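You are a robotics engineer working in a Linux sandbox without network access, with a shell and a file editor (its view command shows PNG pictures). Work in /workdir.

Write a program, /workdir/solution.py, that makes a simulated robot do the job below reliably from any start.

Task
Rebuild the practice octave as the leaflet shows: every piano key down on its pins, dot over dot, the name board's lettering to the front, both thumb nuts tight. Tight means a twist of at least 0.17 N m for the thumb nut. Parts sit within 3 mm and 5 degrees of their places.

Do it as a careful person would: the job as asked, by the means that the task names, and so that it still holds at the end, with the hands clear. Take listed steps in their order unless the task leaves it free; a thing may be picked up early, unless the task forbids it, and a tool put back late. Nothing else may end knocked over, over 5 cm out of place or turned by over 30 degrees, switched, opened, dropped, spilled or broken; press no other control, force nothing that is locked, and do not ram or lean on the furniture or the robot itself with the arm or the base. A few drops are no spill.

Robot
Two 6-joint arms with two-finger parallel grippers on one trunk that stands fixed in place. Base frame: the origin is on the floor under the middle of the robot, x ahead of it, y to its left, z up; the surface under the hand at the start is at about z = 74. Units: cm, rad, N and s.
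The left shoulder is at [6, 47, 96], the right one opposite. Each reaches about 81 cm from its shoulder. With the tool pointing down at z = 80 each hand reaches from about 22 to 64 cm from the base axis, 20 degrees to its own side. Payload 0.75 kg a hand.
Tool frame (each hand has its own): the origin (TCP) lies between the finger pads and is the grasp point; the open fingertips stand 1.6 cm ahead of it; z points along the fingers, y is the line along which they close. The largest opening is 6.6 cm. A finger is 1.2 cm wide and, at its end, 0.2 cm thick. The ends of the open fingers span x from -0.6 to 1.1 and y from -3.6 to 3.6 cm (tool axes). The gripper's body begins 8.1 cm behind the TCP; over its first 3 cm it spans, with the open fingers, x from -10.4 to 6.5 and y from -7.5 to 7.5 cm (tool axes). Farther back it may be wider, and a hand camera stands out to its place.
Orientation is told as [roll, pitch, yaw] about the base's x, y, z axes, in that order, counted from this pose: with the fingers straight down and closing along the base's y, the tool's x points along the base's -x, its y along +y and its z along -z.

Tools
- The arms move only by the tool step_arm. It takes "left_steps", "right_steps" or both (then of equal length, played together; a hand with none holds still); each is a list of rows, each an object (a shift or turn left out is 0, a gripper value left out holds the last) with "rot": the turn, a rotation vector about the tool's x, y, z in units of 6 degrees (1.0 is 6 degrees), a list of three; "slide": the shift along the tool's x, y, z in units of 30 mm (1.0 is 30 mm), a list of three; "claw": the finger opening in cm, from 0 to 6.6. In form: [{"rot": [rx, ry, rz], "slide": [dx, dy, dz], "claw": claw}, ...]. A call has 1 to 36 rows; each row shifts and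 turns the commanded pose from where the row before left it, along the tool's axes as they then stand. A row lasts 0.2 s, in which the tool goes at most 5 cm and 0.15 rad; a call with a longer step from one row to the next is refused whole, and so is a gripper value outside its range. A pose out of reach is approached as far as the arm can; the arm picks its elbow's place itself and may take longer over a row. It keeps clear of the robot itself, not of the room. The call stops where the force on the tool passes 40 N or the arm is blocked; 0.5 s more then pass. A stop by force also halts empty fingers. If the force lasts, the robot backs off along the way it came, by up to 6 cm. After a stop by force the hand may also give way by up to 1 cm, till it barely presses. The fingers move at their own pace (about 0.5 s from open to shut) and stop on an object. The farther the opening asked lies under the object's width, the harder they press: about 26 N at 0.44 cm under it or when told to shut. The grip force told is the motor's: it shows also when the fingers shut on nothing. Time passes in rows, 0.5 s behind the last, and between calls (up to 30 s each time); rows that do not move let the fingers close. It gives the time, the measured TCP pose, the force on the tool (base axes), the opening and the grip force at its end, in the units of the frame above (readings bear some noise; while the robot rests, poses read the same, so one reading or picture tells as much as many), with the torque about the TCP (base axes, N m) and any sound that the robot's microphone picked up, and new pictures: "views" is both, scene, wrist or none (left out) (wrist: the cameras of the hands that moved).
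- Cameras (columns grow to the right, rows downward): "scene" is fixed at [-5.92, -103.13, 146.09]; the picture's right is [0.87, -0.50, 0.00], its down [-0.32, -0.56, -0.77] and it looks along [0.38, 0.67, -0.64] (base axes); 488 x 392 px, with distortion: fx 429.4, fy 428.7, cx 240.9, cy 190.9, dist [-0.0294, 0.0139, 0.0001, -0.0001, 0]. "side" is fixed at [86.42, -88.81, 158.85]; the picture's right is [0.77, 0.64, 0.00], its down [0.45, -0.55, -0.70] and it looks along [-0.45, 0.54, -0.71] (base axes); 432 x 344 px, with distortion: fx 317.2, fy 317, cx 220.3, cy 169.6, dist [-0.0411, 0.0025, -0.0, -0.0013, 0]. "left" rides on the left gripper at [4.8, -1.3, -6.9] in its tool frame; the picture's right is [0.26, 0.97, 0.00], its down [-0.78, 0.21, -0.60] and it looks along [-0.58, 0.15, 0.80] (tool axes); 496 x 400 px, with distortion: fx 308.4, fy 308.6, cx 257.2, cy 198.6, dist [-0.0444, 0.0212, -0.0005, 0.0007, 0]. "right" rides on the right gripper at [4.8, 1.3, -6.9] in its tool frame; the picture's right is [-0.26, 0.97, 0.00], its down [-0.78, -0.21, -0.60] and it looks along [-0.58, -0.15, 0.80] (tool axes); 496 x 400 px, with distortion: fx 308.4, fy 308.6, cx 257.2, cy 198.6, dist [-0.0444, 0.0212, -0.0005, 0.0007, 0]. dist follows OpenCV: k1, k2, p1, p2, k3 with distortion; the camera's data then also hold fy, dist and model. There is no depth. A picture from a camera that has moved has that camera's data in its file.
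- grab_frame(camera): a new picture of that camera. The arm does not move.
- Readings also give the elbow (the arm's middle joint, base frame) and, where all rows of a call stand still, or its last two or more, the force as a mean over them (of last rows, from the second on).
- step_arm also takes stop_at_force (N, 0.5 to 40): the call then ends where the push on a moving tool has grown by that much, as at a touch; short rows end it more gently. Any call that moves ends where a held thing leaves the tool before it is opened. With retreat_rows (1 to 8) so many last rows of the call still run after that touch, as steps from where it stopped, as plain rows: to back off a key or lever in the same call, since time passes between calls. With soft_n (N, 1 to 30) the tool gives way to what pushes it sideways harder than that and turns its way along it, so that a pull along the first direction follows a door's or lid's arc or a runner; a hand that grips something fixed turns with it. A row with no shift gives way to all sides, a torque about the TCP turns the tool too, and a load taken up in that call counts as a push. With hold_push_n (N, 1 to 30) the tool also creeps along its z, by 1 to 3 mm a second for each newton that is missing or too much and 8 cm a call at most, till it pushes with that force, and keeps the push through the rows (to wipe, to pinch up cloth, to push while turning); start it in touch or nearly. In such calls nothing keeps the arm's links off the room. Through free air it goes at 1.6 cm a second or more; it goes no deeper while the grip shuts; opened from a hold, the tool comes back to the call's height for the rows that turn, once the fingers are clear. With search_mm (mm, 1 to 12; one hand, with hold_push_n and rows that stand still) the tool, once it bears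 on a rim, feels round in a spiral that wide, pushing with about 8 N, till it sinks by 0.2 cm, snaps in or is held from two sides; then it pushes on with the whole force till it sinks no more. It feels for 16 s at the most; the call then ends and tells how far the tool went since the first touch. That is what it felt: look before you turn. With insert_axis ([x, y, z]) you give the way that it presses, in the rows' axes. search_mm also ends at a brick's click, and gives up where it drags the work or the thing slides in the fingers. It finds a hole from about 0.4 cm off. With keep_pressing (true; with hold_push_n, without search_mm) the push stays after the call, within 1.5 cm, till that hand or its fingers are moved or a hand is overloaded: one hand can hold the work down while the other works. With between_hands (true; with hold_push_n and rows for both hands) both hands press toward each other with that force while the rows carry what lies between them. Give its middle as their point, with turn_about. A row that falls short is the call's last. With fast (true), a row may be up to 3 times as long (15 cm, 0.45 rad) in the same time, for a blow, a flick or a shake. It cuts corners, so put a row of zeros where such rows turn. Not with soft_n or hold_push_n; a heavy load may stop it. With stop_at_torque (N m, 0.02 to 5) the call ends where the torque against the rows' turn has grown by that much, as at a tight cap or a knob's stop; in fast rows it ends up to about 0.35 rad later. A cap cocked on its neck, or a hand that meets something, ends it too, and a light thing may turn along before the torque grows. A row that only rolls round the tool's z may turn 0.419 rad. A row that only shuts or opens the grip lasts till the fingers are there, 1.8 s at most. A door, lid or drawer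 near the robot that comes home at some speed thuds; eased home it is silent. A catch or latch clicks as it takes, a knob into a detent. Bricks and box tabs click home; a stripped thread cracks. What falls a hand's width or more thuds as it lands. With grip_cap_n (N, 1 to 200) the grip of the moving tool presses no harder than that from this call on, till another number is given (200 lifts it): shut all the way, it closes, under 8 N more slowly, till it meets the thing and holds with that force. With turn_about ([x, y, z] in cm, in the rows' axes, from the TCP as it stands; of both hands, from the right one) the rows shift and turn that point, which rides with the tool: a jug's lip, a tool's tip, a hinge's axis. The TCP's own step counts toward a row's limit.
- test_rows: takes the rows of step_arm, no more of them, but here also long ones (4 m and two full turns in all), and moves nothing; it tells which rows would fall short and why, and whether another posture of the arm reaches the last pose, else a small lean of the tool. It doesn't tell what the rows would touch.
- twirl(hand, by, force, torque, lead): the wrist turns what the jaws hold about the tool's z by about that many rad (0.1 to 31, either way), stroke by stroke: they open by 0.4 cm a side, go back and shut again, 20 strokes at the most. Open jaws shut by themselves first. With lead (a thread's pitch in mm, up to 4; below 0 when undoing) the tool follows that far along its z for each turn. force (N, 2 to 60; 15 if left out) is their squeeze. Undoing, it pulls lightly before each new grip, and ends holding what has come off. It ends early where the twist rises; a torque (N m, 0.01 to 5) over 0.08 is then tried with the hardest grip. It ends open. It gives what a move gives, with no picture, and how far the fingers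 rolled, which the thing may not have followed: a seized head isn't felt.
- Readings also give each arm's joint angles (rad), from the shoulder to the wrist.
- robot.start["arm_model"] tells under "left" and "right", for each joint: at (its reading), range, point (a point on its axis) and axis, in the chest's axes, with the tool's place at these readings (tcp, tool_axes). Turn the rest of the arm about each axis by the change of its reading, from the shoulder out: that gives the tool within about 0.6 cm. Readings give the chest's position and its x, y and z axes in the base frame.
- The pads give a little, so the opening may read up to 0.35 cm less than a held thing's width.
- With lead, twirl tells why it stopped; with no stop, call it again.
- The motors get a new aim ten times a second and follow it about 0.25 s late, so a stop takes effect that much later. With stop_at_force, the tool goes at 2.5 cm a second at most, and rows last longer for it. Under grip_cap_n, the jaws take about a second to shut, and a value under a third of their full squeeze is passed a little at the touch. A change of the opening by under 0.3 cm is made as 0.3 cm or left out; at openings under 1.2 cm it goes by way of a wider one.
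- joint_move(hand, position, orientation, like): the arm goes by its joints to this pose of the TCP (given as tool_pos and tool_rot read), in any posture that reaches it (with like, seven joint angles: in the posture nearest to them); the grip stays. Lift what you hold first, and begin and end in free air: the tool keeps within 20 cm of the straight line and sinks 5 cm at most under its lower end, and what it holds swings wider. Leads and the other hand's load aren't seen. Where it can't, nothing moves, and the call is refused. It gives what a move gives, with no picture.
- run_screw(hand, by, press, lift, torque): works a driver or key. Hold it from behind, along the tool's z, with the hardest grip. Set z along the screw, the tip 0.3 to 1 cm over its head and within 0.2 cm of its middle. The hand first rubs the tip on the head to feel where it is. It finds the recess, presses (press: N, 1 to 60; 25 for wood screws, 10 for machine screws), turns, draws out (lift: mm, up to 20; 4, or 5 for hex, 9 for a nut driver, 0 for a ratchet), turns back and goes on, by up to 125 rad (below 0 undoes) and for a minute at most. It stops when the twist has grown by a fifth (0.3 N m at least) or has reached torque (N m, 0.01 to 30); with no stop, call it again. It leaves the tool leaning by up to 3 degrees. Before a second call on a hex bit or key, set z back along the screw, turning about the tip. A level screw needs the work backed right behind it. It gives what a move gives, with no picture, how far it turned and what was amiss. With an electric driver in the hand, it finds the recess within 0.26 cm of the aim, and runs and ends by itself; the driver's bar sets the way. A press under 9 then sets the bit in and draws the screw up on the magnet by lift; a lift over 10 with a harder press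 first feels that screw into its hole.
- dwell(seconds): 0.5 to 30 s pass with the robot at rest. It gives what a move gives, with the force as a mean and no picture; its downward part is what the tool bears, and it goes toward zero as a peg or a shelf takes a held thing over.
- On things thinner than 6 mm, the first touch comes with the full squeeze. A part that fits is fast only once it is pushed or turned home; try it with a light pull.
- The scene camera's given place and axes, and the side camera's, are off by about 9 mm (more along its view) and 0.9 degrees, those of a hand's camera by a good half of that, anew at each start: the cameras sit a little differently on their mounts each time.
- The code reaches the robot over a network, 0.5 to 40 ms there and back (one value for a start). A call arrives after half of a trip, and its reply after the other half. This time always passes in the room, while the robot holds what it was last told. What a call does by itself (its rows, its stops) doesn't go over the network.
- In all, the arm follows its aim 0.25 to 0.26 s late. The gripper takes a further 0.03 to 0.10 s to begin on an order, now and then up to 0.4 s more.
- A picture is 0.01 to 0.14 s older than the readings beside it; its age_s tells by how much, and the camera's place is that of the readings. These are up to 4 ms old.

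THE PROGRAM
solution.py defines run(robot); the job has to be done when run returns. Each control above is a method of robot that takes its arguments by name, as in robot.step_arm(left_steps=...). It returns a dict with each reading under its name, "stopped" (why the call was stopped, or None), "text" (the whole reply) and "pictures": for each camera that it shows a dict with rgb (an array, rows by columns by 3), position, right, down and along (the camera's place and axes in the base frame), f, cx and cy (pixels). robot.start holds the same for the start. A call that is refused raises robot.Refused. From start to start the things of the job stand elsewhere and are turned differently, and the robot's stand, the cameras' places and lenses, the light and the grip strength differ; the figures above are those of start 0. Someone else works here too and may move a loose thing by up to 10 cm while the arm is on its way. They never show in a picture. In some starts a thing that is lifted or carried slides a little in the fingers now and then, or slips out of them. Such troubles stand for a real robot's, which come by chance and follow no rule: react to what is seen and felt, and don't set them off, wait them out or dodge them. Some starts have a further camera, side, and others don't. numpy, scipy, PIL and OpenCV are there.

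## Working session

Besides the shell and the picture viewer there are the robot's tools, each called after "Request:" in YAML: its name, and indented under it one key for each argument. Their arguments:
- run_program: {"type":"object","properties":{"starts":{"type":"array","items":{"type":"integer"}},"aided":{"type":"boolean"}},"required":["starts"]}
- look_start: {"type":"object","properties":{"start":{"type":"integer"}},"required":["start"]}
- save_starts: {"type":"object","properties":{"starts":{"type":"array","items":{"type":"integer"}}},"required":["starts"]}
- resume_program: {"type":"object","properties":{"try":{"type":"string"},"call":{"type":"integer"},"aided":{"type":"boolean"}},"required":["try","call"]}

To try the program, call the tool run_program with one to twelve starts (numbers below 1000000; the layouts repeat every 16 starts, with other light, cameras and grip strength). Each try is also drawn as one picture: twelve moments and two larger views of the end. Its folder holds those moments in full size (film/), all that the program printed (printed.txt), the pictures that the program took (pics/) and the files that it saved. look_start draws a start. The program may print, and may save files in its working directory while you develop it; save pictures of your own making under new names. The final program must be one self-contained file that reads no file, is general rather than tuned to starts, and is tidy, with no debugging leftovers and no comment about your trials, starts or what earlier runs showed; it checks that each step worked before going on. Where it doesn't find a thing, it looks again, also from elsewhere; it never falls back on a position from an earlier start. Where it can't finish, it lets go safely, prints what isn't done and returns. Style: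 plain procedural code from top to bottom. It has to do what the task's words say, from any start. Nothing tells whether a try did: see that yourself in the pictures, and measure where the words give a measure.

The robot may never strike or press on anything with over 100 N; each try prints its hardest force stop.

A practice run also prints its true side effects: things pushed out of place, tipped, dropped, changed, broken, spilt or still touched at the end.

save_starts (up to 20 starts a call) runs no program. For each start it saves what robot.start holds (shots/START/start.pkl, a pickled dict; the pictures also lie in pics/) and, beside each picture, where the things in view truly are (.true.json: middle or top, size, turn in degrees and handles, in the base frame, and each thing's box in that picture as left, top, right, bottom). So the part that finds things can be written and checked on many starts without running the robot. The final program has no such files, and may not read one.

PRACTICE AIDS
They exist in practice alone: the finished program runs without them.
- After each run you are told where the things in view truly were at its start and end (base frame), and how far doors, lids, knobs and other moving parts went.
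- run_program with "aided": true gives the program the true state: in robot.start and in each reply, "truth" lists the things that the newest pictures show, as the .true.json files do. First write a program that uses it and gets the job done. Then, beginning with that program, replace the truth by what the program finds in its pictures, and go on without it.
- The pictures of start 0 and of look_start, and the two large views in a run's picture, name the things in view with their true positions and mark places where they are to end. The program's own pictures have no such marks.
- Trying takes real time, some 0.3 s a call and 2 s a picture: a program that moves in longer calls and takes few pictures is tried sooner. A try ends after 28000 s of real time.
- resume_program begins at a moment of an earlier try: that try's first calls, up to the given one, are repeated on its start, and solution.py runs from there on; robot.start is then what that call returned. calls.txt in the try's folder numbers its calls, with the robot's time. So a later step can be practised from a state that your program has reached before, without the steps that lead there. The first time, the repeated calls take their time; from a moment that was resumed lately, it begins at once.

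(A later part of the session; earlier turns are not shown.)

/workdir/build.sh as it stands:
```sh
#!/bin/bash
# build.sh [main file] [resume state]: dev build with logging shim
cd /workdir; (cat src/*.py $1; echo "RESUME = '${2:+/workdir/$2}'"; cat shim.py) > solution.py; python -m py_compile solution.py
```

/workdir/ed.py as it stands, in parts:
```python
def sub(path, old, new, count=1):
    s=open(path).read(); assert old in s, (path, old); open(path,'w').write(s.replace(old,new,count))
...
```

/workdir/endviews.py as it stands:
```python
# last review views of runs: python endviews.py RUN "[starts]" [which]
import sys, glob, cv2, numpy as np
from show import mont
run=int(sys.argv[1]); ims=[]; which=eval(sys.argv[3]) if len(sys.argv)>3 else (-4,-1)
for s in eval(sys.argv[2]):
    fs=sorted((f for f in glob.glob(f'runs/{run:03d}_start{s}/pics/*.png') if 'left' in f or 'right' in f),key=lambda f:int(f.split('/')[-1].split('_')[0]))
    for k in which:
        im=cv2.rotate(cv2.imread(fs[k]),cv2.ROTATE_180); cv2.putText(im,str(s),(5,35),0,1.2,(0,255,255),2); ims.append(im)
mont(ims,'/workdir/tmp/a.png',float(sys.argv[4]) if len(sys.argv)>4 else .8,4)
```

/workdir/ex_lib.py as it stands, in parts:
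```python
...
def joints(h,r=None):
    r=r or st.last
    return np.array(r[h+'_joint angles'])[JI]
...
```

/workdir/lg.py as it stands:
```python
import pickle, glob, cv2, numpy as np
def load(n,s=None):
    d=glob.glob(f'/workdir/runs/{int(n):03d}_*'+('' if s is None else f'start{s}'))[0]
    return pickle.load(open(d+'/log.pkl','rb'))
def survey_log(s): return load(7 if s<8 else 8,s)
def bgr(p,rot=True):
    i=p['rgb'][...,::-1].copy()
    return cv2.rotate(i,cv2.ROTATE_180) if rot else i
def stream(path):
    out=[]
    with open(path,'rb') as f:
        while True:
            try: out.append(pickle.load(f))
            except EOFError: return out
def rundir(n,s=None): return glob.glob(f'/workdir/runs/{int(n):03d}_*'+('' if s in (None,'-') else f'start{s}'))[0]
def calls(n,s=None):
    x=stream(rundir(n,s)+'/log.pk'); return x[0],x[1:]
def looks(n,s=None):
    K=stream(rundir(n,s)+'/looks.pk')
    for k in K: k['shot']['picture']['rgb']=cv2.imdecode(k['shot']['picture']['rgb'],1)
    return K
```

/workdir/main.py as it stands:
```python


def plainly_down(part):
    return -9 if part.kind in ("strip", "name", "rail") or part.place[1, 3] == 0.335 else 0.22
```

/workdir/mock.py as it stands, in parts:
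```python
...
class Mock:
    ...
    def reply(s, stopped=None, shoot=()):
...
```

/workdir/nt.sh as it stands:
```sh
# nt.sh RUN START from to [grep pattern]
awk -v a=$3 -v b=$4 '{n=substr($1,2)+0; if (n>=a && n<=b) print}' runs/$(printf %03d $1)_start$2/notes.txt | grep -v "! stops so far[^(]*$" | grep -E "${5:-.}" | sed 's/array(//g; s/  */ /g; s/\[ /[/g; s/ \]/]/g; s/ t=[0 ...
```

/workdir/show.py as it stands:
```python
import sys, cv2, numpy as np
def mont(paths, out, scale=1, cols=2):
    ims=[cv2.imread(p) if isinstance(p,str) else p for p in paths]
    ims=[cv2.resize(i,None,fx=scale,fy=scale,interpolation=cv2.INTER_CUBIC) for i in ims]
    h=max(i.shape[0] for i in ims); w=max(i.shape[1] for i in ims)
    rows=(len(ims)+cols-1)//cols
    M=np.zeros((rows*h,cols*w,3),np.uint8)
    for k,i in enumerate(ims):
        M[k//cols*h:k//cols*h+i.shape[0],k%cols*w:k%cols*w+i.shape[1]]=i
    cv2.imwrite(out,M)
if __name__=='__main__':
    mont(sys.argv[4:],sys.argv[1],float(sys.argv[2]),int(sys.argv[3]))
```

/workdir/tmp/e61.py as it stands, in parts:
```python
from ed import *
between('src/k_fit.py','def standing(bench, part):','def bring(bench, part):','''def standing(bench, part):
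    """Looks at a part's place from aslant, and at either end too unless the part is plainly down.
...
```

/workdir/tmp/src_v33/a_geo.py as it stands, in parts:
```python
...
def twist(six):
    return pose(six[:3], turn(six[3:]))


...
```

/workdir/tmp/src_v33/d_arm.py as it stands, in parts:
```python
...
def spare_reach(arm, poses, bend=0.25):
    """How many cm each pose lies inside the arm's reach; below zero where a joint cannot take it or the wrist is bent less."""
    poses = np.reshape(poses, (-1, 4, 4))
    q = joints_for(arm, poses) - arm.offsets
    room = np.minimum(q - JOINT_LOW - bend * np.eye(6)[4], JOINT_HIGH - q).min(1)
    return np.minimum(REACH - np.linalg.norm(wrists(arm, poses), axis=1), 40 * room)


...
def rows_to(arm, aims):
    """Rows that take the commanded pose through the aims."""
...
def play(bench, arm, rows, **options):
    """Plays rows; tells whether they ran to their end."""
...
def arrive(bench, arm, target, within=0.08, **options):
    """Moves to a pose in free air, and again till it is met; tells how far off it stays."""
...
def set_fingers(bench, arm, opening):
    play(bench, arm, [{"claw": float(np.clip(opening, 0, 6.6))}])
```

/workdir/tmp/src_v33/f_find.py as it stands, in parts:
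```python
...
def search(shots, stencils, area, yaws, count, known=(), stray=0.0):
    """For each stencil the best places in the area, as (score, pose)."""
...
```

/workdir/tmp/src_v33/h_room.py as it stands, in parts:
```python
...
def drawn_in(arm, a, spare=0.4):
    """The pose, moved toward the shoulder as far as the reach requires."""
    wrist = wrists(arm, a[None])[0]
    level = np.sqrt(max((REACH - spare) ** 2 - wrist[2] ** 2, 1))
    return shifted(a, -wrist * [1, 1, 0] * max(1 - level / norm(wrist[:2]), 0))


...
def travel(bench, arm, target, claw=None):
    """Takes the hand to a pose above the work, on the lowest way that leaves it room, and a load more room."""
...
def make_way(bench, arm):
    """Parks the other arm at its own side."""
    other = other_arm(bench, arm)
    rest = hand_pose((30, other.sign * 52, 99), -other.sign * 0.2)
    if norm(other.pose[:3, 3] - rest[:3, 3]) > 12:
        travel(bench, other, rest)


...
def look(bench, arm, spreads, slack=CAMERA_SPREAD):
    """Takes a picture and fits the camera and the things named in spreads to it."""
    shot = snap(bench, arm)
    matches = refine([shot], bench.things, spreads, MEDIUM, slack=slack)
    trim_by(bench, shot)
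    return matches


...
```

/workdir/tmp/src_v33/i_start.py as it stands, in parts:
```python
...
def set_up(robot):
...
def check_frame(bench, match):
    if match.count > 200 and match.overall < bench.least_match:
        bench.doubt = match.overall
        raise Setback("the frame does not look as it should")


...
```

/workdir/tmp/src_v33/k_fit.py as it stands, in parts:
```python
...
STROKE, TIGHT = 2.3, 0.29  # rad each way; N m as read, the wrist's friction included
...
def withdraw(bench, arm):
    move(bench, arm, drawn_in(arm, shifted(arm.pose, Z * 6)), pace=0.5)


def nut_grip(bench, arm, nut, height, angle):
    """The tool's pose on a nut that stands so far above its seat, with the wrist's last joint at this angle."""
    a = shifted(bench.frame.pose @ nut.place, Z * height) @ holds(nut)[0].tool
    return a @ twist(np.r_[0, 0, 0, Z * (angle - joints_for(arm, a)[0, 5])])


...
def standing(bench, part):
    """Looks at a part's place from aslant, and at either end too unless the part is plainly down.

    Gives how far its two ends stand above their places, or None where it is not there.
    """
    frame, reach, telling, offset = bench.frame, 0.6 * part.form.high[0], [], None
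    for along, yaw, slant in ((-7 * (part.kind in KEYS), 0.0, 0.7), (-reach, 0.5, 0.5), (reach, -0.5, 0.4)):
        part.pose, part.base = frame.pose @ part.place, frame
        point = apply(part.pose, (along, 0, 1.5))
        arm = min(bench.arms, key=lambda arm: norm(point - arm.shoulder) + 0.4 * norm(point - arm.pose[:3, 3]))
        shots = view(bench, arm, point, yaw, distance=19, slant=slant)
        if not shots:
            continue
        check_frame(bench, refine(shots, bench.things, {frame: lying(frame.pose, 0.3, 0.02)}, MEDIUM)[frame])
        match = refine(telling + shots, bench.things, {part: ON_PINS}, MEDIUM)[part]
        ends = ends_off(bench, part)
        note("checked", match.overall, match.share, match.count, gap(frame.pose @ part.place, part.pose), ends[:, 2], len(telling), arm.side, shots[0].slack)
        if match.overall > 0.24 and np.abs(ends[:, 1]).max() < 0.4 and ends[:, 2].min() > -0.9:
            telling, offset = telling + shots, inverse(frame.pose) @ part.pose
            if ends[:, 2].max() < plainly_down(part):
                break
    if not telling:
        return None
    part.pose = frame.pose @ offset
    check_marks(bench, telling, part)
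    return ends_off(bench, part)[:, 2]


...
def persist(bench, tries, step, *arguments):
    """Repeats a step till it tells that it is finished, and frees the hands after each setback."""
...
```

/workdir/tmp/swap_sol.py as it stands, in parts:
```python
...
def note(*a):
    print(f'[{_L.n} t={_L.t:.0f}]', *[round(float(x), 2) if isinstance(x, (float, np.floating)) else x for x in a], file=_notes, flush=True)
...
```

```bash
cd /workdir; cat > tmp/t9.py <<'EOF'
import re,glob,collections,numpy as np,sys
D=collections.defaultdict(list)
for f in sorted(glob.glob('runs/%s_*/notes.txt'%sys.argv[1])):
    part=None
    for l in open(f):
        l=re.sub(r'array\(|np.float64\(','',l)
        m=re.search(r'\] == (.*?) (left|right) ',l)
        if m: part=m.group(1)
        m=re.match(r'\[(\d+).*?\] checked (\S+) (\S+) (\S+) \[(.*?)\] \[(.*?)\] (\d) (\w)',l)
        if m:
            k=part if 'key' not in part or 'black' in part else 'white'
            D[k,int(m.group(7))].append((f[14:-10],int(m.group(1)),m.group(8),float(m.group(2)),*map(float,m.group(6).split())))
for k,v in sorted(D.items()):
    a=np.array([x[3:] for x in v]); hi=a[:,1:].max(1); lo=a[:,1:].min(1)
    print(k,len(v),'match',np.percentile(a[:,0],[0,10,50]).round(2),'hi',np.percentile(hi,[50,90,100]).round(2),'lo',np.percentile(lo,[0,10,50]).round(2),[x for x in v if max(x[4:])>.2 or x[3]<.25][:5])
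EOF
python tmp/t9.py 033; W=170 ./nt.sh 33 162 640 760 | grep -v "REALIGN\|checkpoint" | awk '/thumb nut/{f=1} f' | head -50
```

```text
('black key', 0) 50 match [0.42 0.45 0.56] hi [0.08 0.11 0.14] lo [-0.13 -0.05  0.  ] []
('black key', 1) 10 match [0.46 0.51 0.56] hi [0.08 0.09 0.11] lo [-0.14 -0.06  0.  ] []
('black key', 2) 10 match [0.56 0.57 0.58] hi [0.05 0.07 0.08] lo [-0.1  -0.06 -0.04] []
('cheek block', 0) 20 match [0.35 0.36 0.39] hi [0.   0.04 0.08] lo [-0.28 -0.19 -0.1 ] []
('front strip', 0) 10 match [0.34 0.42 0.51] hi [-0.07 -0.    0.07] lo [-0.16 -0.15 -0.11] []
('front strip', 1) 10 match [0.43 0.47 0.54] hi [-0.08 -0.05 -0.02] lo [-0.2  -0.18 -0.12] []
('front strip', 2) 10 match [0.45 0.48 0.52] hi [-0.1  -0.07 -0.07] lo [-0.24 -0.23 -0.19] []
('name board', 0) 10 match [0.48 0.54 0.68] hi [-0.1  -0.04 -0.04] lo [-0.27 -0.2  -0.14] []
('name board', 1) 10 match [0.43 0.55 0.7 ] hi [-0.1  -0.01  0.  ] lo [-0.25 -0.16 -0.13] []
('name board', 2) 10 match [0.45 0.56 0.66] hi [-0.04 -0.    0.02] lo [-0.18 -0.18 -0.15] []
('rail', 0) 10 match [0.44 0.5  0.56] hi [-0.01  0.03  0.04] lo [-0.16 -0.13 -0.1 ] []
('rail', 1) 10 match [0.46 0.51 0.56] hi [-0.01  0.05  0.18] lo [-0.16 -0.15 -0.11] []
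('rail', 2) 10 match [0.47 0.53 0.55] hi [-0.02  0.05  0.07] lo [-0.14 -0.13 -0.09] []
('thumb nut', 0) 20 match [0.62 0.64 0.7 ] hi [0.   0.04 0.05] lo [-0.07 -0.05 -0.02] []
('white', 0) 80 match [0.46 0.54 0.59] hi [0.06 0.1  0.13] lo [-0.13 -0.1  -0.03] []
[693] == thumb nut right 0.0 0 0 False
[695] sight thumb nut right 0.66 0.65 97.0 [0.08 -0.032 -0. -0. 0. 0.001] [-0.039 -0.08 0.044 0.001 -0. 0.]
[698] sight thumb nut right 0.65 0.63 116.0 [0.006 0.008 0. -0. 0. -0.001] [-0.028 -0.044 0.055 -0. -0. 0.]
[700] gripped 2.22 [-0.096 -0.067 -0.289 -0.002 0.005 0.001]
[702] inspect 0.65 0.67 112.0 0.0 0.0 [0.278 0. -0.015 -0. 0. -0.] [-0.026 -0.051 0.082 0. 0. 0.]
[704] inspect 0.59 0.58 110.0 0.59 604.0 [0.009 -0.003 -0.012 -0. 0. 0.] [-0.168 -0.078 0.227 -0. -0.002 -0.001]
[708] inspect 0.59 0.58 111.0 0.59 602.0 [-0.004 0.002 0.003 -0. 0. -0.] [-0.173 -0.054 0.206 0. -0.003 0.001]
[708] hover [-0.038 0.075 1.554 0.002 -0.003 -0.] -0.6
[709] down [-0.033 0.049 0.625 -0.006 0.005 -0.] [-1.2, -0.7, 1.7]
[710] inspect 0.6 0.59 111.0 0.57 622.0 [0.008 -0.002 -0.012 0. 0. -0.] [-0.171 -0.099 0.191 -0.003 -0.004 -0.001]
[710] threaded [-0.058 0.041 0.604 -0.009 0.003 0.001] [2.5, 3.1, 1.1]
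[711] turned 2.32 [0.262 -0.179 0.984] [9.1, 10.4, 6.8] [-0.2, 0.24, -0.04]
[712] pressed [0.254 -0.193 0.971]
[713] pressed [0.213 -0.257 0.994]
[713] SETBACK the thumb nut does not go down on its stud
[716] inspect 0.63 0.64 113.0 0.34 165.0 [0.001 0.008 0.03 -0. 0. -0.] [0.009 0.043 0.199 0.001 -0. -0.001]
[719] set down [0.057 0.011 0.185 0.008 -0.005 0.] 0.3
[721] == thumb nut right 0.11 0 0 False
[723] sight thumb nut right 0.64 0.63 96.0 [0.094 -0.165 0. 0. 0. 0.002] [0.033 0.035 0.296 -0.002 0.002 0.001]
[725] sight thumb nut right 0.6 0.59 116.0 [-0.028 -0.04 0. 0. 0. 0.003] [0.023 0.036 0.4 -0.003 0.001 -0.]
[729] gripped 2.22 [-0.091 -0.053 0.045 -0.002 0.001 0.]
[731] inspect 0.65 0.66 111.0 0.44 280.0 [-0.012 0.006 0.07 -0. 0. -0.] [0.011 0.002 0.201 -0.001 0. -0.002]
[733] inspect 0.61 0.62 110.0 0.6 567.0 [-0.001 0.002 -0. 0. 0. -0.] [-0.162 -0.041 0.228 0.001 -0.003 0.001]
[736] inspect 0.6 0.61 110.0 0.62 531.0 [-0.003 0.004 -0.002 0. 0. -0.] [-0.169 -0.064 0.22 -0.001 -0.004 0.]
[736] hover [0.005 0.07 1.461 -0.001 -0. 0.001] -1.3
[737] down [-0.056 -0.002 0.59 -0.001 0.003 0.002] [-8.0, -8.3, -3.5]
[738] inspect 0.63 0.63 110.0 0.6 537.0 [-0.002 0.005 0.003 -0. 0. -0.] [-0.189 -0.077 0.204 -0.002 -0.003 -0.001]
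[738] threaded [-0.033 0.013 0.705 -0.001 -0. 0.002] [-9.8, -8.0, -3.0]
[739] turned 2.32 [-0.018 -0.009 0.616] [-7.4, -6.8, -2.3] [0.11, -0.09, 0.07]
[742] nut [-0.009 -0.015 0.642 -0. -0.004 -0.] 0.66 0.65 133.0 0.43 [0.133 -0.1 0.102 0.006 0.005 0.005]
[745] turned 2.32 [-0.082 0.061 0.596] [-8.2, -7.8, -2.8] [0.31, -0.16, 0.02]
[748] nut [-0.007 -0.015 0.574 -0. -0.005 -0.] 0.66 0.65 133.0 0.44 [0.123 -0.106 0.107 0.007 0.005 0.004]
[754] turned 2.32 [0.132 -0.01 0.311] [-6.4, -5.5, 6.7] [0.06, 0.09, 0.0]
[757] nut [-0.007 -0.014 0.495 0.001 -0.003 -0.] 0.64 0.63 126.0 0.46 [0.218 -0.15 0.053 0.006 0.004 0.005]
[760] turned 2.31 [-0.049 -0.025 0.412] [6.5, 6.1, 2.7] [-0.27, -0.01, 0.12]
```

```bash
cd /workdir && python endviews.py 33 "[154,155,156,157,158,159,160,161,162,167]"
```

```text
(no output)
```

View /workdir/tmp/a.png

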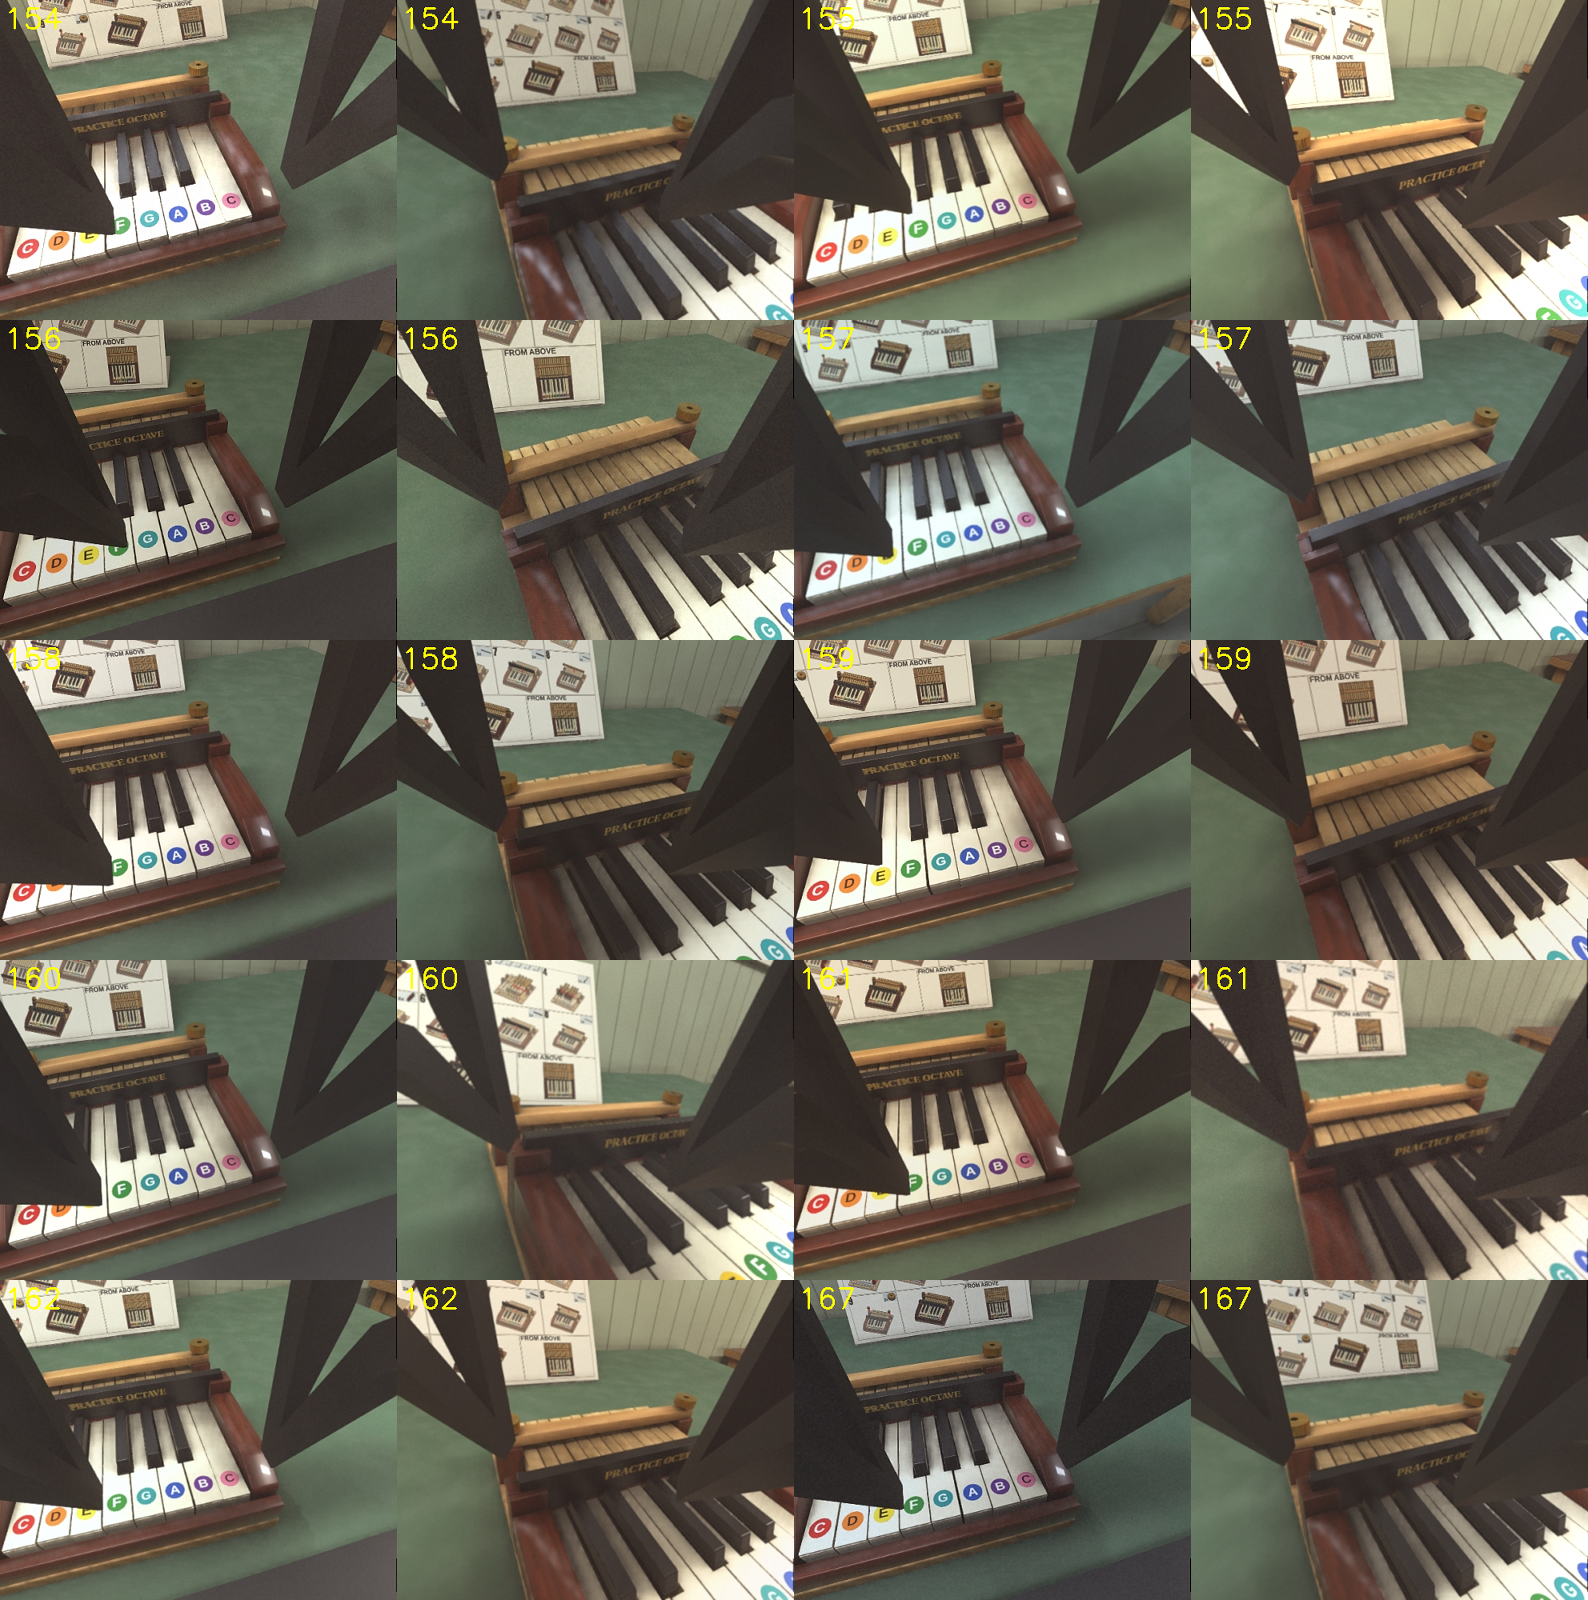

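```bash
cd /workdir && cat > tmp/t10.py <<'EOF'
import re,glob,numpy as np
free=[];fin=[]
for f in sorted(glob.glob('runs/03[0123]_*/notes.txt')):
    L=[re.sub(r'array\(|np.float64\(','',l) for l in open(f)]
    tw=[];fr=[];out=[]
    for l in L:
        m=re.search(r'\] turned (\S+) \[.*?\] \[.*?\] \[(.*?)\]',l)
        if m:
            if tw: out.append((np.round(np.mean(fr),2),tw)); tw=[]; fr=fr if np.mean(sorted(out[-1][1])[-2:])<.29 else []
            if float(m.group(1))>2.25: fr.append(float(m.group(2).split(',')[2])); free.append(fr[-1])
        m=re.search(r'\] tight (\S+) (\S+)',l)
        if m: tw.append(float(m.group(1)))
    if tw: out.append((np.round(np.mean(fr),2),tw))
    if f[5:8]=='033': print(f[14:-10],[(float(a),b) for a,b in out])
    fin+=[(a,np.mean(sorted(b)[-2:]),len(b)) for a,b in out]
fin=np.array(fin); print('free',np.percentile(free,[1,10,50,90,99]),np.std(free)); ok=fin[:,1]>=.285
print(len(fin),ok.sum(),np.percentile(fin[ok,1]-fin[ok,0],[0,5,50,95]),np.percentile(fin[ok,1],[0,5,50,95]))
EOF
python tmp/t10.py; grep -n "twirl" -r runs/015_*/calls.txt | head -3; ls runs/033_start154 | grep -v state_
```

```text
154 [(0.05, [0.3, 0.33]), (0.02, [0.27, 0.43])]
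155 [(0.03, [0.23, 0.32, 0.31]), (0.02, [0.15, 0.23, 0.27, 0.33])]
156 [(0.04, [0.31, 0.32]), (nan, [0.34, 0.37])]
157 [(0.02, [0.17, 0.23, 0.27, 0.32]), (0.04, [0.25, 0.28, 0.3])]
158 [(0.01, [0.26, 0.3, 0.31]), (0.04, [0.23, 0.24, 0.37])]
159 [(0.02, [0.27, 0.3, 0.32]), (0.03, [0.3, 0.36])]
160 [(0.03, [0.32, 0.4]), (0.04, [0.29, 0.41])]
161 [(0.04, [0.27, 0.25, 0.4]), (0.02, [0.27, 0.32])]
162 [(0.04, [0.29, 0.31]), (0.05, [0.28, 0.32])]
167 [(nan, [0.24, 0.31, 0.31]), (nan, [0.21, 0.25, 0.29, 0.35])]
free [-0.04 -0.01  0.04  0.08  0.12] 0.03804752986511305
92 83 [nan nan nan nan] [0.285 0.29  0.31  0.349]
570:570 1075.3 s twirl
571:571 1095.2 s twirl
572:572 1116.6 s twirl
calls.txt
film
film.png
log.pk
looks.pk
notes.txt
pics
printed.txt
solution.py
numpy/_core/fromnumeric.py:3860: RuntimeWarning: Mean of empty slice.
  return _methods._mean(a, axis=axis, dtype=dtype,
numpy/_core/_methods.py:144: RuntimeWarning: invalid value encountered in scalar divide
  ret = ret.dtype.type(ret / rcount)
```

```bash
cd /workdir && grep -ih "sound\|crack\|thud" runs/03*/notes.txt | sed 's/^\[[^]]*\]//' | cut -c1-90 | sort | uniq -c | sort -rn | head; cat > tmp/e63.py <<'EOF'
from ed import *
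sub('src/k_fit.py','plainly_down(part)','0.22')
EOF
python - < tmp/e63.py; : > main.py; cat > tmp/main_nut.py <<'EOF'


def undo(bench, nut):
    arm = max(bench.arms, key=lambda arm: spare_reach(arm, nut_grip(bench, arm, nut, 0, 0))[0])
    make_way(bench, arm)
    travel(bench, arm, drawn_in(arm, nut_grip(bench, arm, nut, 4, 1.0)), claw=nut.width + 1.4)
    check_frame(bench, look(bench, arm, {})[bench.frame])
    arrive(bench, arm, nut_grip(bench, arm, nut, 0, 1.0), 0.1)
    look(bench, arm, {})
    arrive(bench, arm, nut_grip(bench, arm, nut, 0, 1.0), 0.1)
    set_fingers(bench, arm, 0)
    out = []
    for k in range(26):
        play(bench, arm, rows_to(arm, [arm.aim @ twist(np.r_[0, 0, 0, -Z * (0.02 if k < 14 else 0.08)])]) + [{}] * 3)
        out.append(f"{arm.joints[5]:.2f}:{bench.reply[arm.side + '_moment'][2]:.2f}")
    print("undo", " ".join(out))
    set_fingers(bench, arm, 4)
    withdraw(bench, arm)
    return True


def run(robot):
    bench = set_up(robot)
    persist(bench, 3, survey)
    persist(bench, 2, complete_survey)
    persist(bench, 3, bring_frame_near)
    for part in bench.parts[17:]:
        persist(bench, 6, advance, part)
    for part in bench.parts[18:]:
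        persist(bench, 1, undo, part)
EOF
./build.sh tmp/main_nut.py
```

```text
      1     ! heard: thud stopped in row 5 (right hand): the held thing left the tool; the command
```

Request:
run_program:
  starts: [155,159]
  aided: true

```text
start 155: the program ran to its end; ended at 838 s after 371 calls; force stops 0; side effects: none; picture: runs/034_start155/film.png
truly, at the start (base frame, cm): red dot piano key middle [39.0, -41.7, 74.9], turned -89.0 degrees; orange dot piano key middle [37.8, 13.5, 74.9], turned -92.0 degrees; yellow dot piano key middle [36.2, -52.4, 74.9], turned -94.0 degrees; green dot piano key middle [38.5, -3.2, 74.9], turned -96.0 degrees; teal dot piano key middle [42.7, 21.4, 74.9], turned 87.0 degrees; blue dot piano key middle [36.3, -64.4, 74.9], turned -96.0 degrees; purple dot piano key middle [35.3, 6.7, 74.9], turned -90.0 degrees; pink dot piano key middle [39.3, -46.1, 74.9], turned -91.0 degrees; black piano key middle [39.4, 17.2, 75.5], turned -90.0 degrees; black piano key middle [37.4, 3.1, 75.5], turned -90.0 degrees; black piano key middle [49.2, -36.2, 75.5], turned -92.0 degrees; black piano key middle [33.4, -58.3, 75.5], turned -97.0 degrees; black piano key middle [38.0, 27.8, 75.5], turned -90.0 degrees; cheek block middle [58.3, -8.3, 76.2], turned -171.0 degrees; cheek block middle [62.4, -30.8, 76.2], turned -100.0 degrees; front strip middle [42.3, 33.9, 75.1], turned -174.0 degrees
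truly, at the end (base frame, cm): red dot piano key middle [39.0, -41.7, 74.9], turned -89.0 degrees; orange dot piano key middle [37.8, 13.5, 74.9], turned -92.0 degrees; yellow dot piano key middle [36.2, -52.4, 74.9], turned -94.0 degrees; green dot piano key middle [38.5, -3.2, 74.9], turned -96.0 degrees; teal dot piano key middle [42.7, 21.4, 74.9], turned 87.0 degrees; blue dot piano key middle [36.3, -64.4, 74.9], turned -96.0 degrees; purple dot piano key middle [35.3, 6.7, 74.9], turned -90.0 degrees; pink dot piano key middle [39.3, -46.1, 74.9], turned -91.0 degrees; black piano key middle [39.4, 17.2, 75.5], turned -90.0 degrees; black piano key middle [37.4, 3.1, 75.5], turned -90.0 degrees; black piano key middle [49.2, -36.2, 75.5], turned -92.0 degrees; black piano key middle [33.4, -58.3, 75.5], turned -97.0 degrees; black piano key middle [38.0, 27.8, 75.5], turned -90.0 degrees; cheek block middle [58.3, -8.3, 76.2], turned -171.0 degrees; cheek block middle [62.4, -30.8, 76.2], turned -100.0 degrees; front strip middle [42.3, 33.9, 75.1], turned -174.0 degrees
undo 0.95:0.02 0.92:0.07 0.91:0.01 0.89:0.03 0.87:-0.06 0.85:-0.12 0.83:-0.12 0.82:-0.12 0.80:-0.17 0.78:-0.15 0.76:-0.20 0.74:-0.18 0.72:-0.19 0.70:-0.19 0.62:-0.11 0.53:-0.09 0.46:-0.04 0.37:-0.11 0.29:-0.04 0.21:-0.06 0.13:-0.08 0.06:-0.11 -0.02:-0.08 -0.11:-0.08 -0.18:-0.03 -0.27:-0.05
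undo 0.96:-0.19 0.94:-0.28 0.92:-0.23 0.90:-0.26 0.88:-0.22 0.86:-0.21 0.83:-0.20 0.82:-0.19 0.79:-0.11 0.78:-0.18 0.75:-0.10 0.74:-0.12 0.72:-0.15 0.69:-0.02 0.61:0.05 0.53:-0.04 0.45:-0.08 0.38:-0.22 0.30:-0.13 0.21:-0.01 0.12:-0.03 0.05:-0.11 -0.03:0.02 -0.12:0.05 -0.18:-0.12 -0.27:-0.07

start 159: the program ran to its end; ended at 776 s after 335 calls; force stops 0; side effects: none; picture: runs/034_start159/film.png
truly, at the start (base frame, cm): red dot piano key middle [33.8, -37.2, 74.9], turned -90.0 degrees; orange dot piano key middle [34.0, 15.8, 74.9], turned -89.0 degrees; yellow dot piano key middle [32.9, -46.2, 74.9], turned -94.0 degrees; green dot piano key middle [29.8, 2.5, 74.9], turned -94.0 degrees; teal dot piano key middle [33.0, 27.5, 74.9], turned -90.0 degrees; blue dot piano key middle [31.6, -58.4, 74.9], turned -90.0 degrees; purple dot piano key middle [31.7, 10.1, 74.9], turned -90.0 degrees; pink dot piano key middle [32.4, -41.3, 74.9], turned -89.0 degrees; black piano key middle [35.5, 22.2, 75.5], turned 89.0 degrees; black piano key middle [34.4, 6.8, 75.5], turned -90.0 degrees; black piano key middle [42.1, -30.6, 75.5], turned -92.0 degrees; black piano key middle [29.7, -52.5, 75.5], turned -88.0 degrees; black piano key middle [31.0, 36.0, 75.5], turned -62.0 degrees; cheek block middle [58.2, -24.7, 76.2], turned -5.0 degrees; cheek block middle [63.4, -37.4, 76.2], turned 177.0 degrees; front strip middle [56.6, 11.0, 75.1], turned -82.0 degrees
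truly, at the end (base frame, cm): red dot piano key middle [33.8, -37.2, 74.9], turned -90.0 degrees; orange dot piano key middle [34.0, 15.8, 74.9], turned -89.0 degrees; yellow dot piano key middle [32.9, -46.2, 74.9], turned -94.0 degrees; green dot piano key middle [29.8, 2.5, 74.9], turned -94.0 degrees; teal dot piano key middle [33.0, 27.5, 74.9], turned -90.0 degrees; blue dot piano key middle [31.6, -58.4, 74.9], turned -90.0 degrees; purple dot piano key middle [31.7, 10.1, 74.9], turned -90.0 degrees; pink dot piano key middle [32.4, -41.3, 74.9], turned -89.0 degrees; black piano key middle [35.5, 22.2, 75.5], turned 89.0 degrees; black piano key middle [34.4, 6.8, 75.5], turned -90.0 degrees; black piano key middle [42.1, -30.6, 75.5], turned -92.0 degrees; black piano key middle [29.7, -52.5, 75.5], turned -88.0 degrees; black piano key middle [31.0, 36.0, 75.5], turned -62.0 degrees; cheek block middle [58.2, -24.7, 76.2], turned -5.0 degrees; cheek block middle [63.4, -37.4, 76.2], turned 177.0 degrees; front strip middle [56.6, 11.0, 75.1], turned -82.0 degrees
Setback: the frame does not look as it should.
undo 1.03:-0.16 1.01:-0.20 0.98:-0.18 0.97:-0.19 0.95:-0.16 0.93:-0.14 0.91:-0.11 0.88:-0.13 0.86:-0.11 0.85:-0.12 0.83:-0.06 0.81:-0.06 0.78:-0.05 0.75:-0.03 0.68:-0.05 0.60:-0.08 0.52:-0.06 0.44:-0.03 0.36:-0.07 0.28:-0.03 0.21:-0.06 0.12:-0.07 0.04:-0.01 -0.04:-0.06 -0.12:0.00 -0.20:0.00
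undo 1.04:-0.14 1.02:-0.21 1.00:-0.23 0.99:-0.19 0.96:-0.20 0.94:-0.16 0.92:-0.17 0.89:-0.04 0.88:-0.13 0.85:-0.13 0.83:-0.05 0.79:0.10 0.78:0.05 0.76:-0.01 0.70:-0.11 0.62:-0.18 0.53:-0.12 0.46:-0.09 0.38:-0.09 0.29:-0.09 0.22:-0.05 0.13:-0.11 0.06:-0.09 -0.03:-0.08 -0.10:-0.13 -0.19:-0.08
```

```bash
cd /workdir && W=150 ./nt.sh 34 159 0 9999 "tight|SETBACK|frame sought"; W=150 ./nt.sh 34 155 0 9999 "tight" | tr '\n' ' '; n=$(./nt.sh 34 159 0 9999 "SETBACK" | sed 's/\[\([0-9]*\).*/\1/'); W=170 ./nt.sh 34 159 $((n-12)) $((n+1)) | grep -v checkpoint; python lk.py 34 159 "[$n]" 1.2 2
```

```text
[61] frame sought [np.float64(0.6915806564052343), np.float64(0.6915535051646693)] [-0.042 -0.052 -0. 0. -0. 0.006]
[166] tight 0.26 2.22
[167] tight 0.34 2.22
[234] SETBACK the frame does not look as it should
[241] frame sought [np.float64(0.6605935335652301), np.float64(0.6606354854523532)] [-0.17 -0.082 0. 0. -0. -0.022]
[258] tight 0.22 2.26
[259] tight 0.31 2.26
[260] tight 0.32 2.26
[199] tight 0.24 2.21 [200] tight 0.27 2.23 [201] tight 0.31 2.23 [293] tight 0.24 2.23 [294] tight 0.28 2.23 [295] tight 0.39 2.23 [224] nut [0.004 -0.03 0.215 0.002 -0.001 -0.] 0.56 0.56 137.0 0.54 [-0.557 -0.03 0.046 0.002 0.011 -0.011]
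[229] turned 2.33 [-0.183 -0.129 0.171] [-4.7, -0.4, -0.4] [0.02, -0.13, 0.1]
[232] nut [0.023 0.005 -0.382 -0.001 0.003 0.] 0.13 0.1 128.0 0.29 [-0.128 -0.364 -0.123 -0.003 -0.003 -0.]
[234] nut [-0.01 -0.01 -0.759 0.002 -0.002 -0.] 0.08 0.06 112.0 0.02 [-0.086 -0.104 0.009 -0.004 0.005 0.001]
[234] SETBACK the frame does not look as it should
```

```bash
cd /workdir && cat > tmp/main_nut.py <<'EOF'


def turn_tight(bench, arm):
    twists, out = [0], []
    while len(twists) < 17 and arm.opening > arm.held.width - 0.4 and arm.joints[5] < 2.95:
        play(bench, arm, rows_to(arm, [arm.aim @ twist(np.r_[0, 0, 0, Z * 0.04])]) + [{}])
        twists.append(bench.reply[arm.side + "_moment"][2])
        out.append(f"{arm.joints[5]:.2f}:{twists[-1]:.2f}")
        note("tight", twists[-1], arm.opening, bench.reply[arm.side + "_contact_force"], bench.reply[arm.side + "_grasp_force"])
    print("do", bench.reply[arm.side + "_grasp_force"], " ".join(out))
    return np.mean(sorted(twists)[-2:]) >= TIGHT


def undo(bench, nut):
    arm = max(bench.arms, key=lambda arm: spare_reach(arm, nut_grip(bench, arm, nut, 0, 0))[0])
    make_way(bench, arm)
    travel(bench, arm, drawn_in(arm, nut_grip(bench, arm, nut, 4, 1.0)), claw=nut.width + 1.4)
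    check_frame(bench, look(bench, arm, {})[bench.frame])
    arrive(bench, arm, nut_grip(bench, arm, nut, 0, 1.0), 0.1)
    look(bench, arm, {})
    arrive(bench, arm, nut_grip(bench, arm, nut, 0, 1.0), 0.1)
    set_fingers(bench, arm, 0)
    out = []
    for k in range(28):
        play(bench, arm, rows_to(arm, [arm.aim @ twist(np.r_[0, 0, 0, -Z * (0.02 if k < 20 else 0.06)])]) + [{}] * 3)
        out.append(f"{arm.joints[5]:.2f}:{bench.reply[arm.side + '_moment'][2]:.2f}")
    print("undo", " ".join(out))
    set_fingers(bench, arm, 4)
    withdraw(bench, arm)
    return True


def run(robot):
    bench = set_up(robot)
    persist(bench, 3, survey)
    persist(bench, 2, complete_survey)
    persist(bench, 3, bring_frame_near)
    for part in bench.parts[17:]:
        persist(bench, 6, advance, part)
    for part in bench.parts[18:]:
        persist(bench, 1, undo, part)
EOF
./build.sh tmp/main_nut.py
```

```text
(no output)
```

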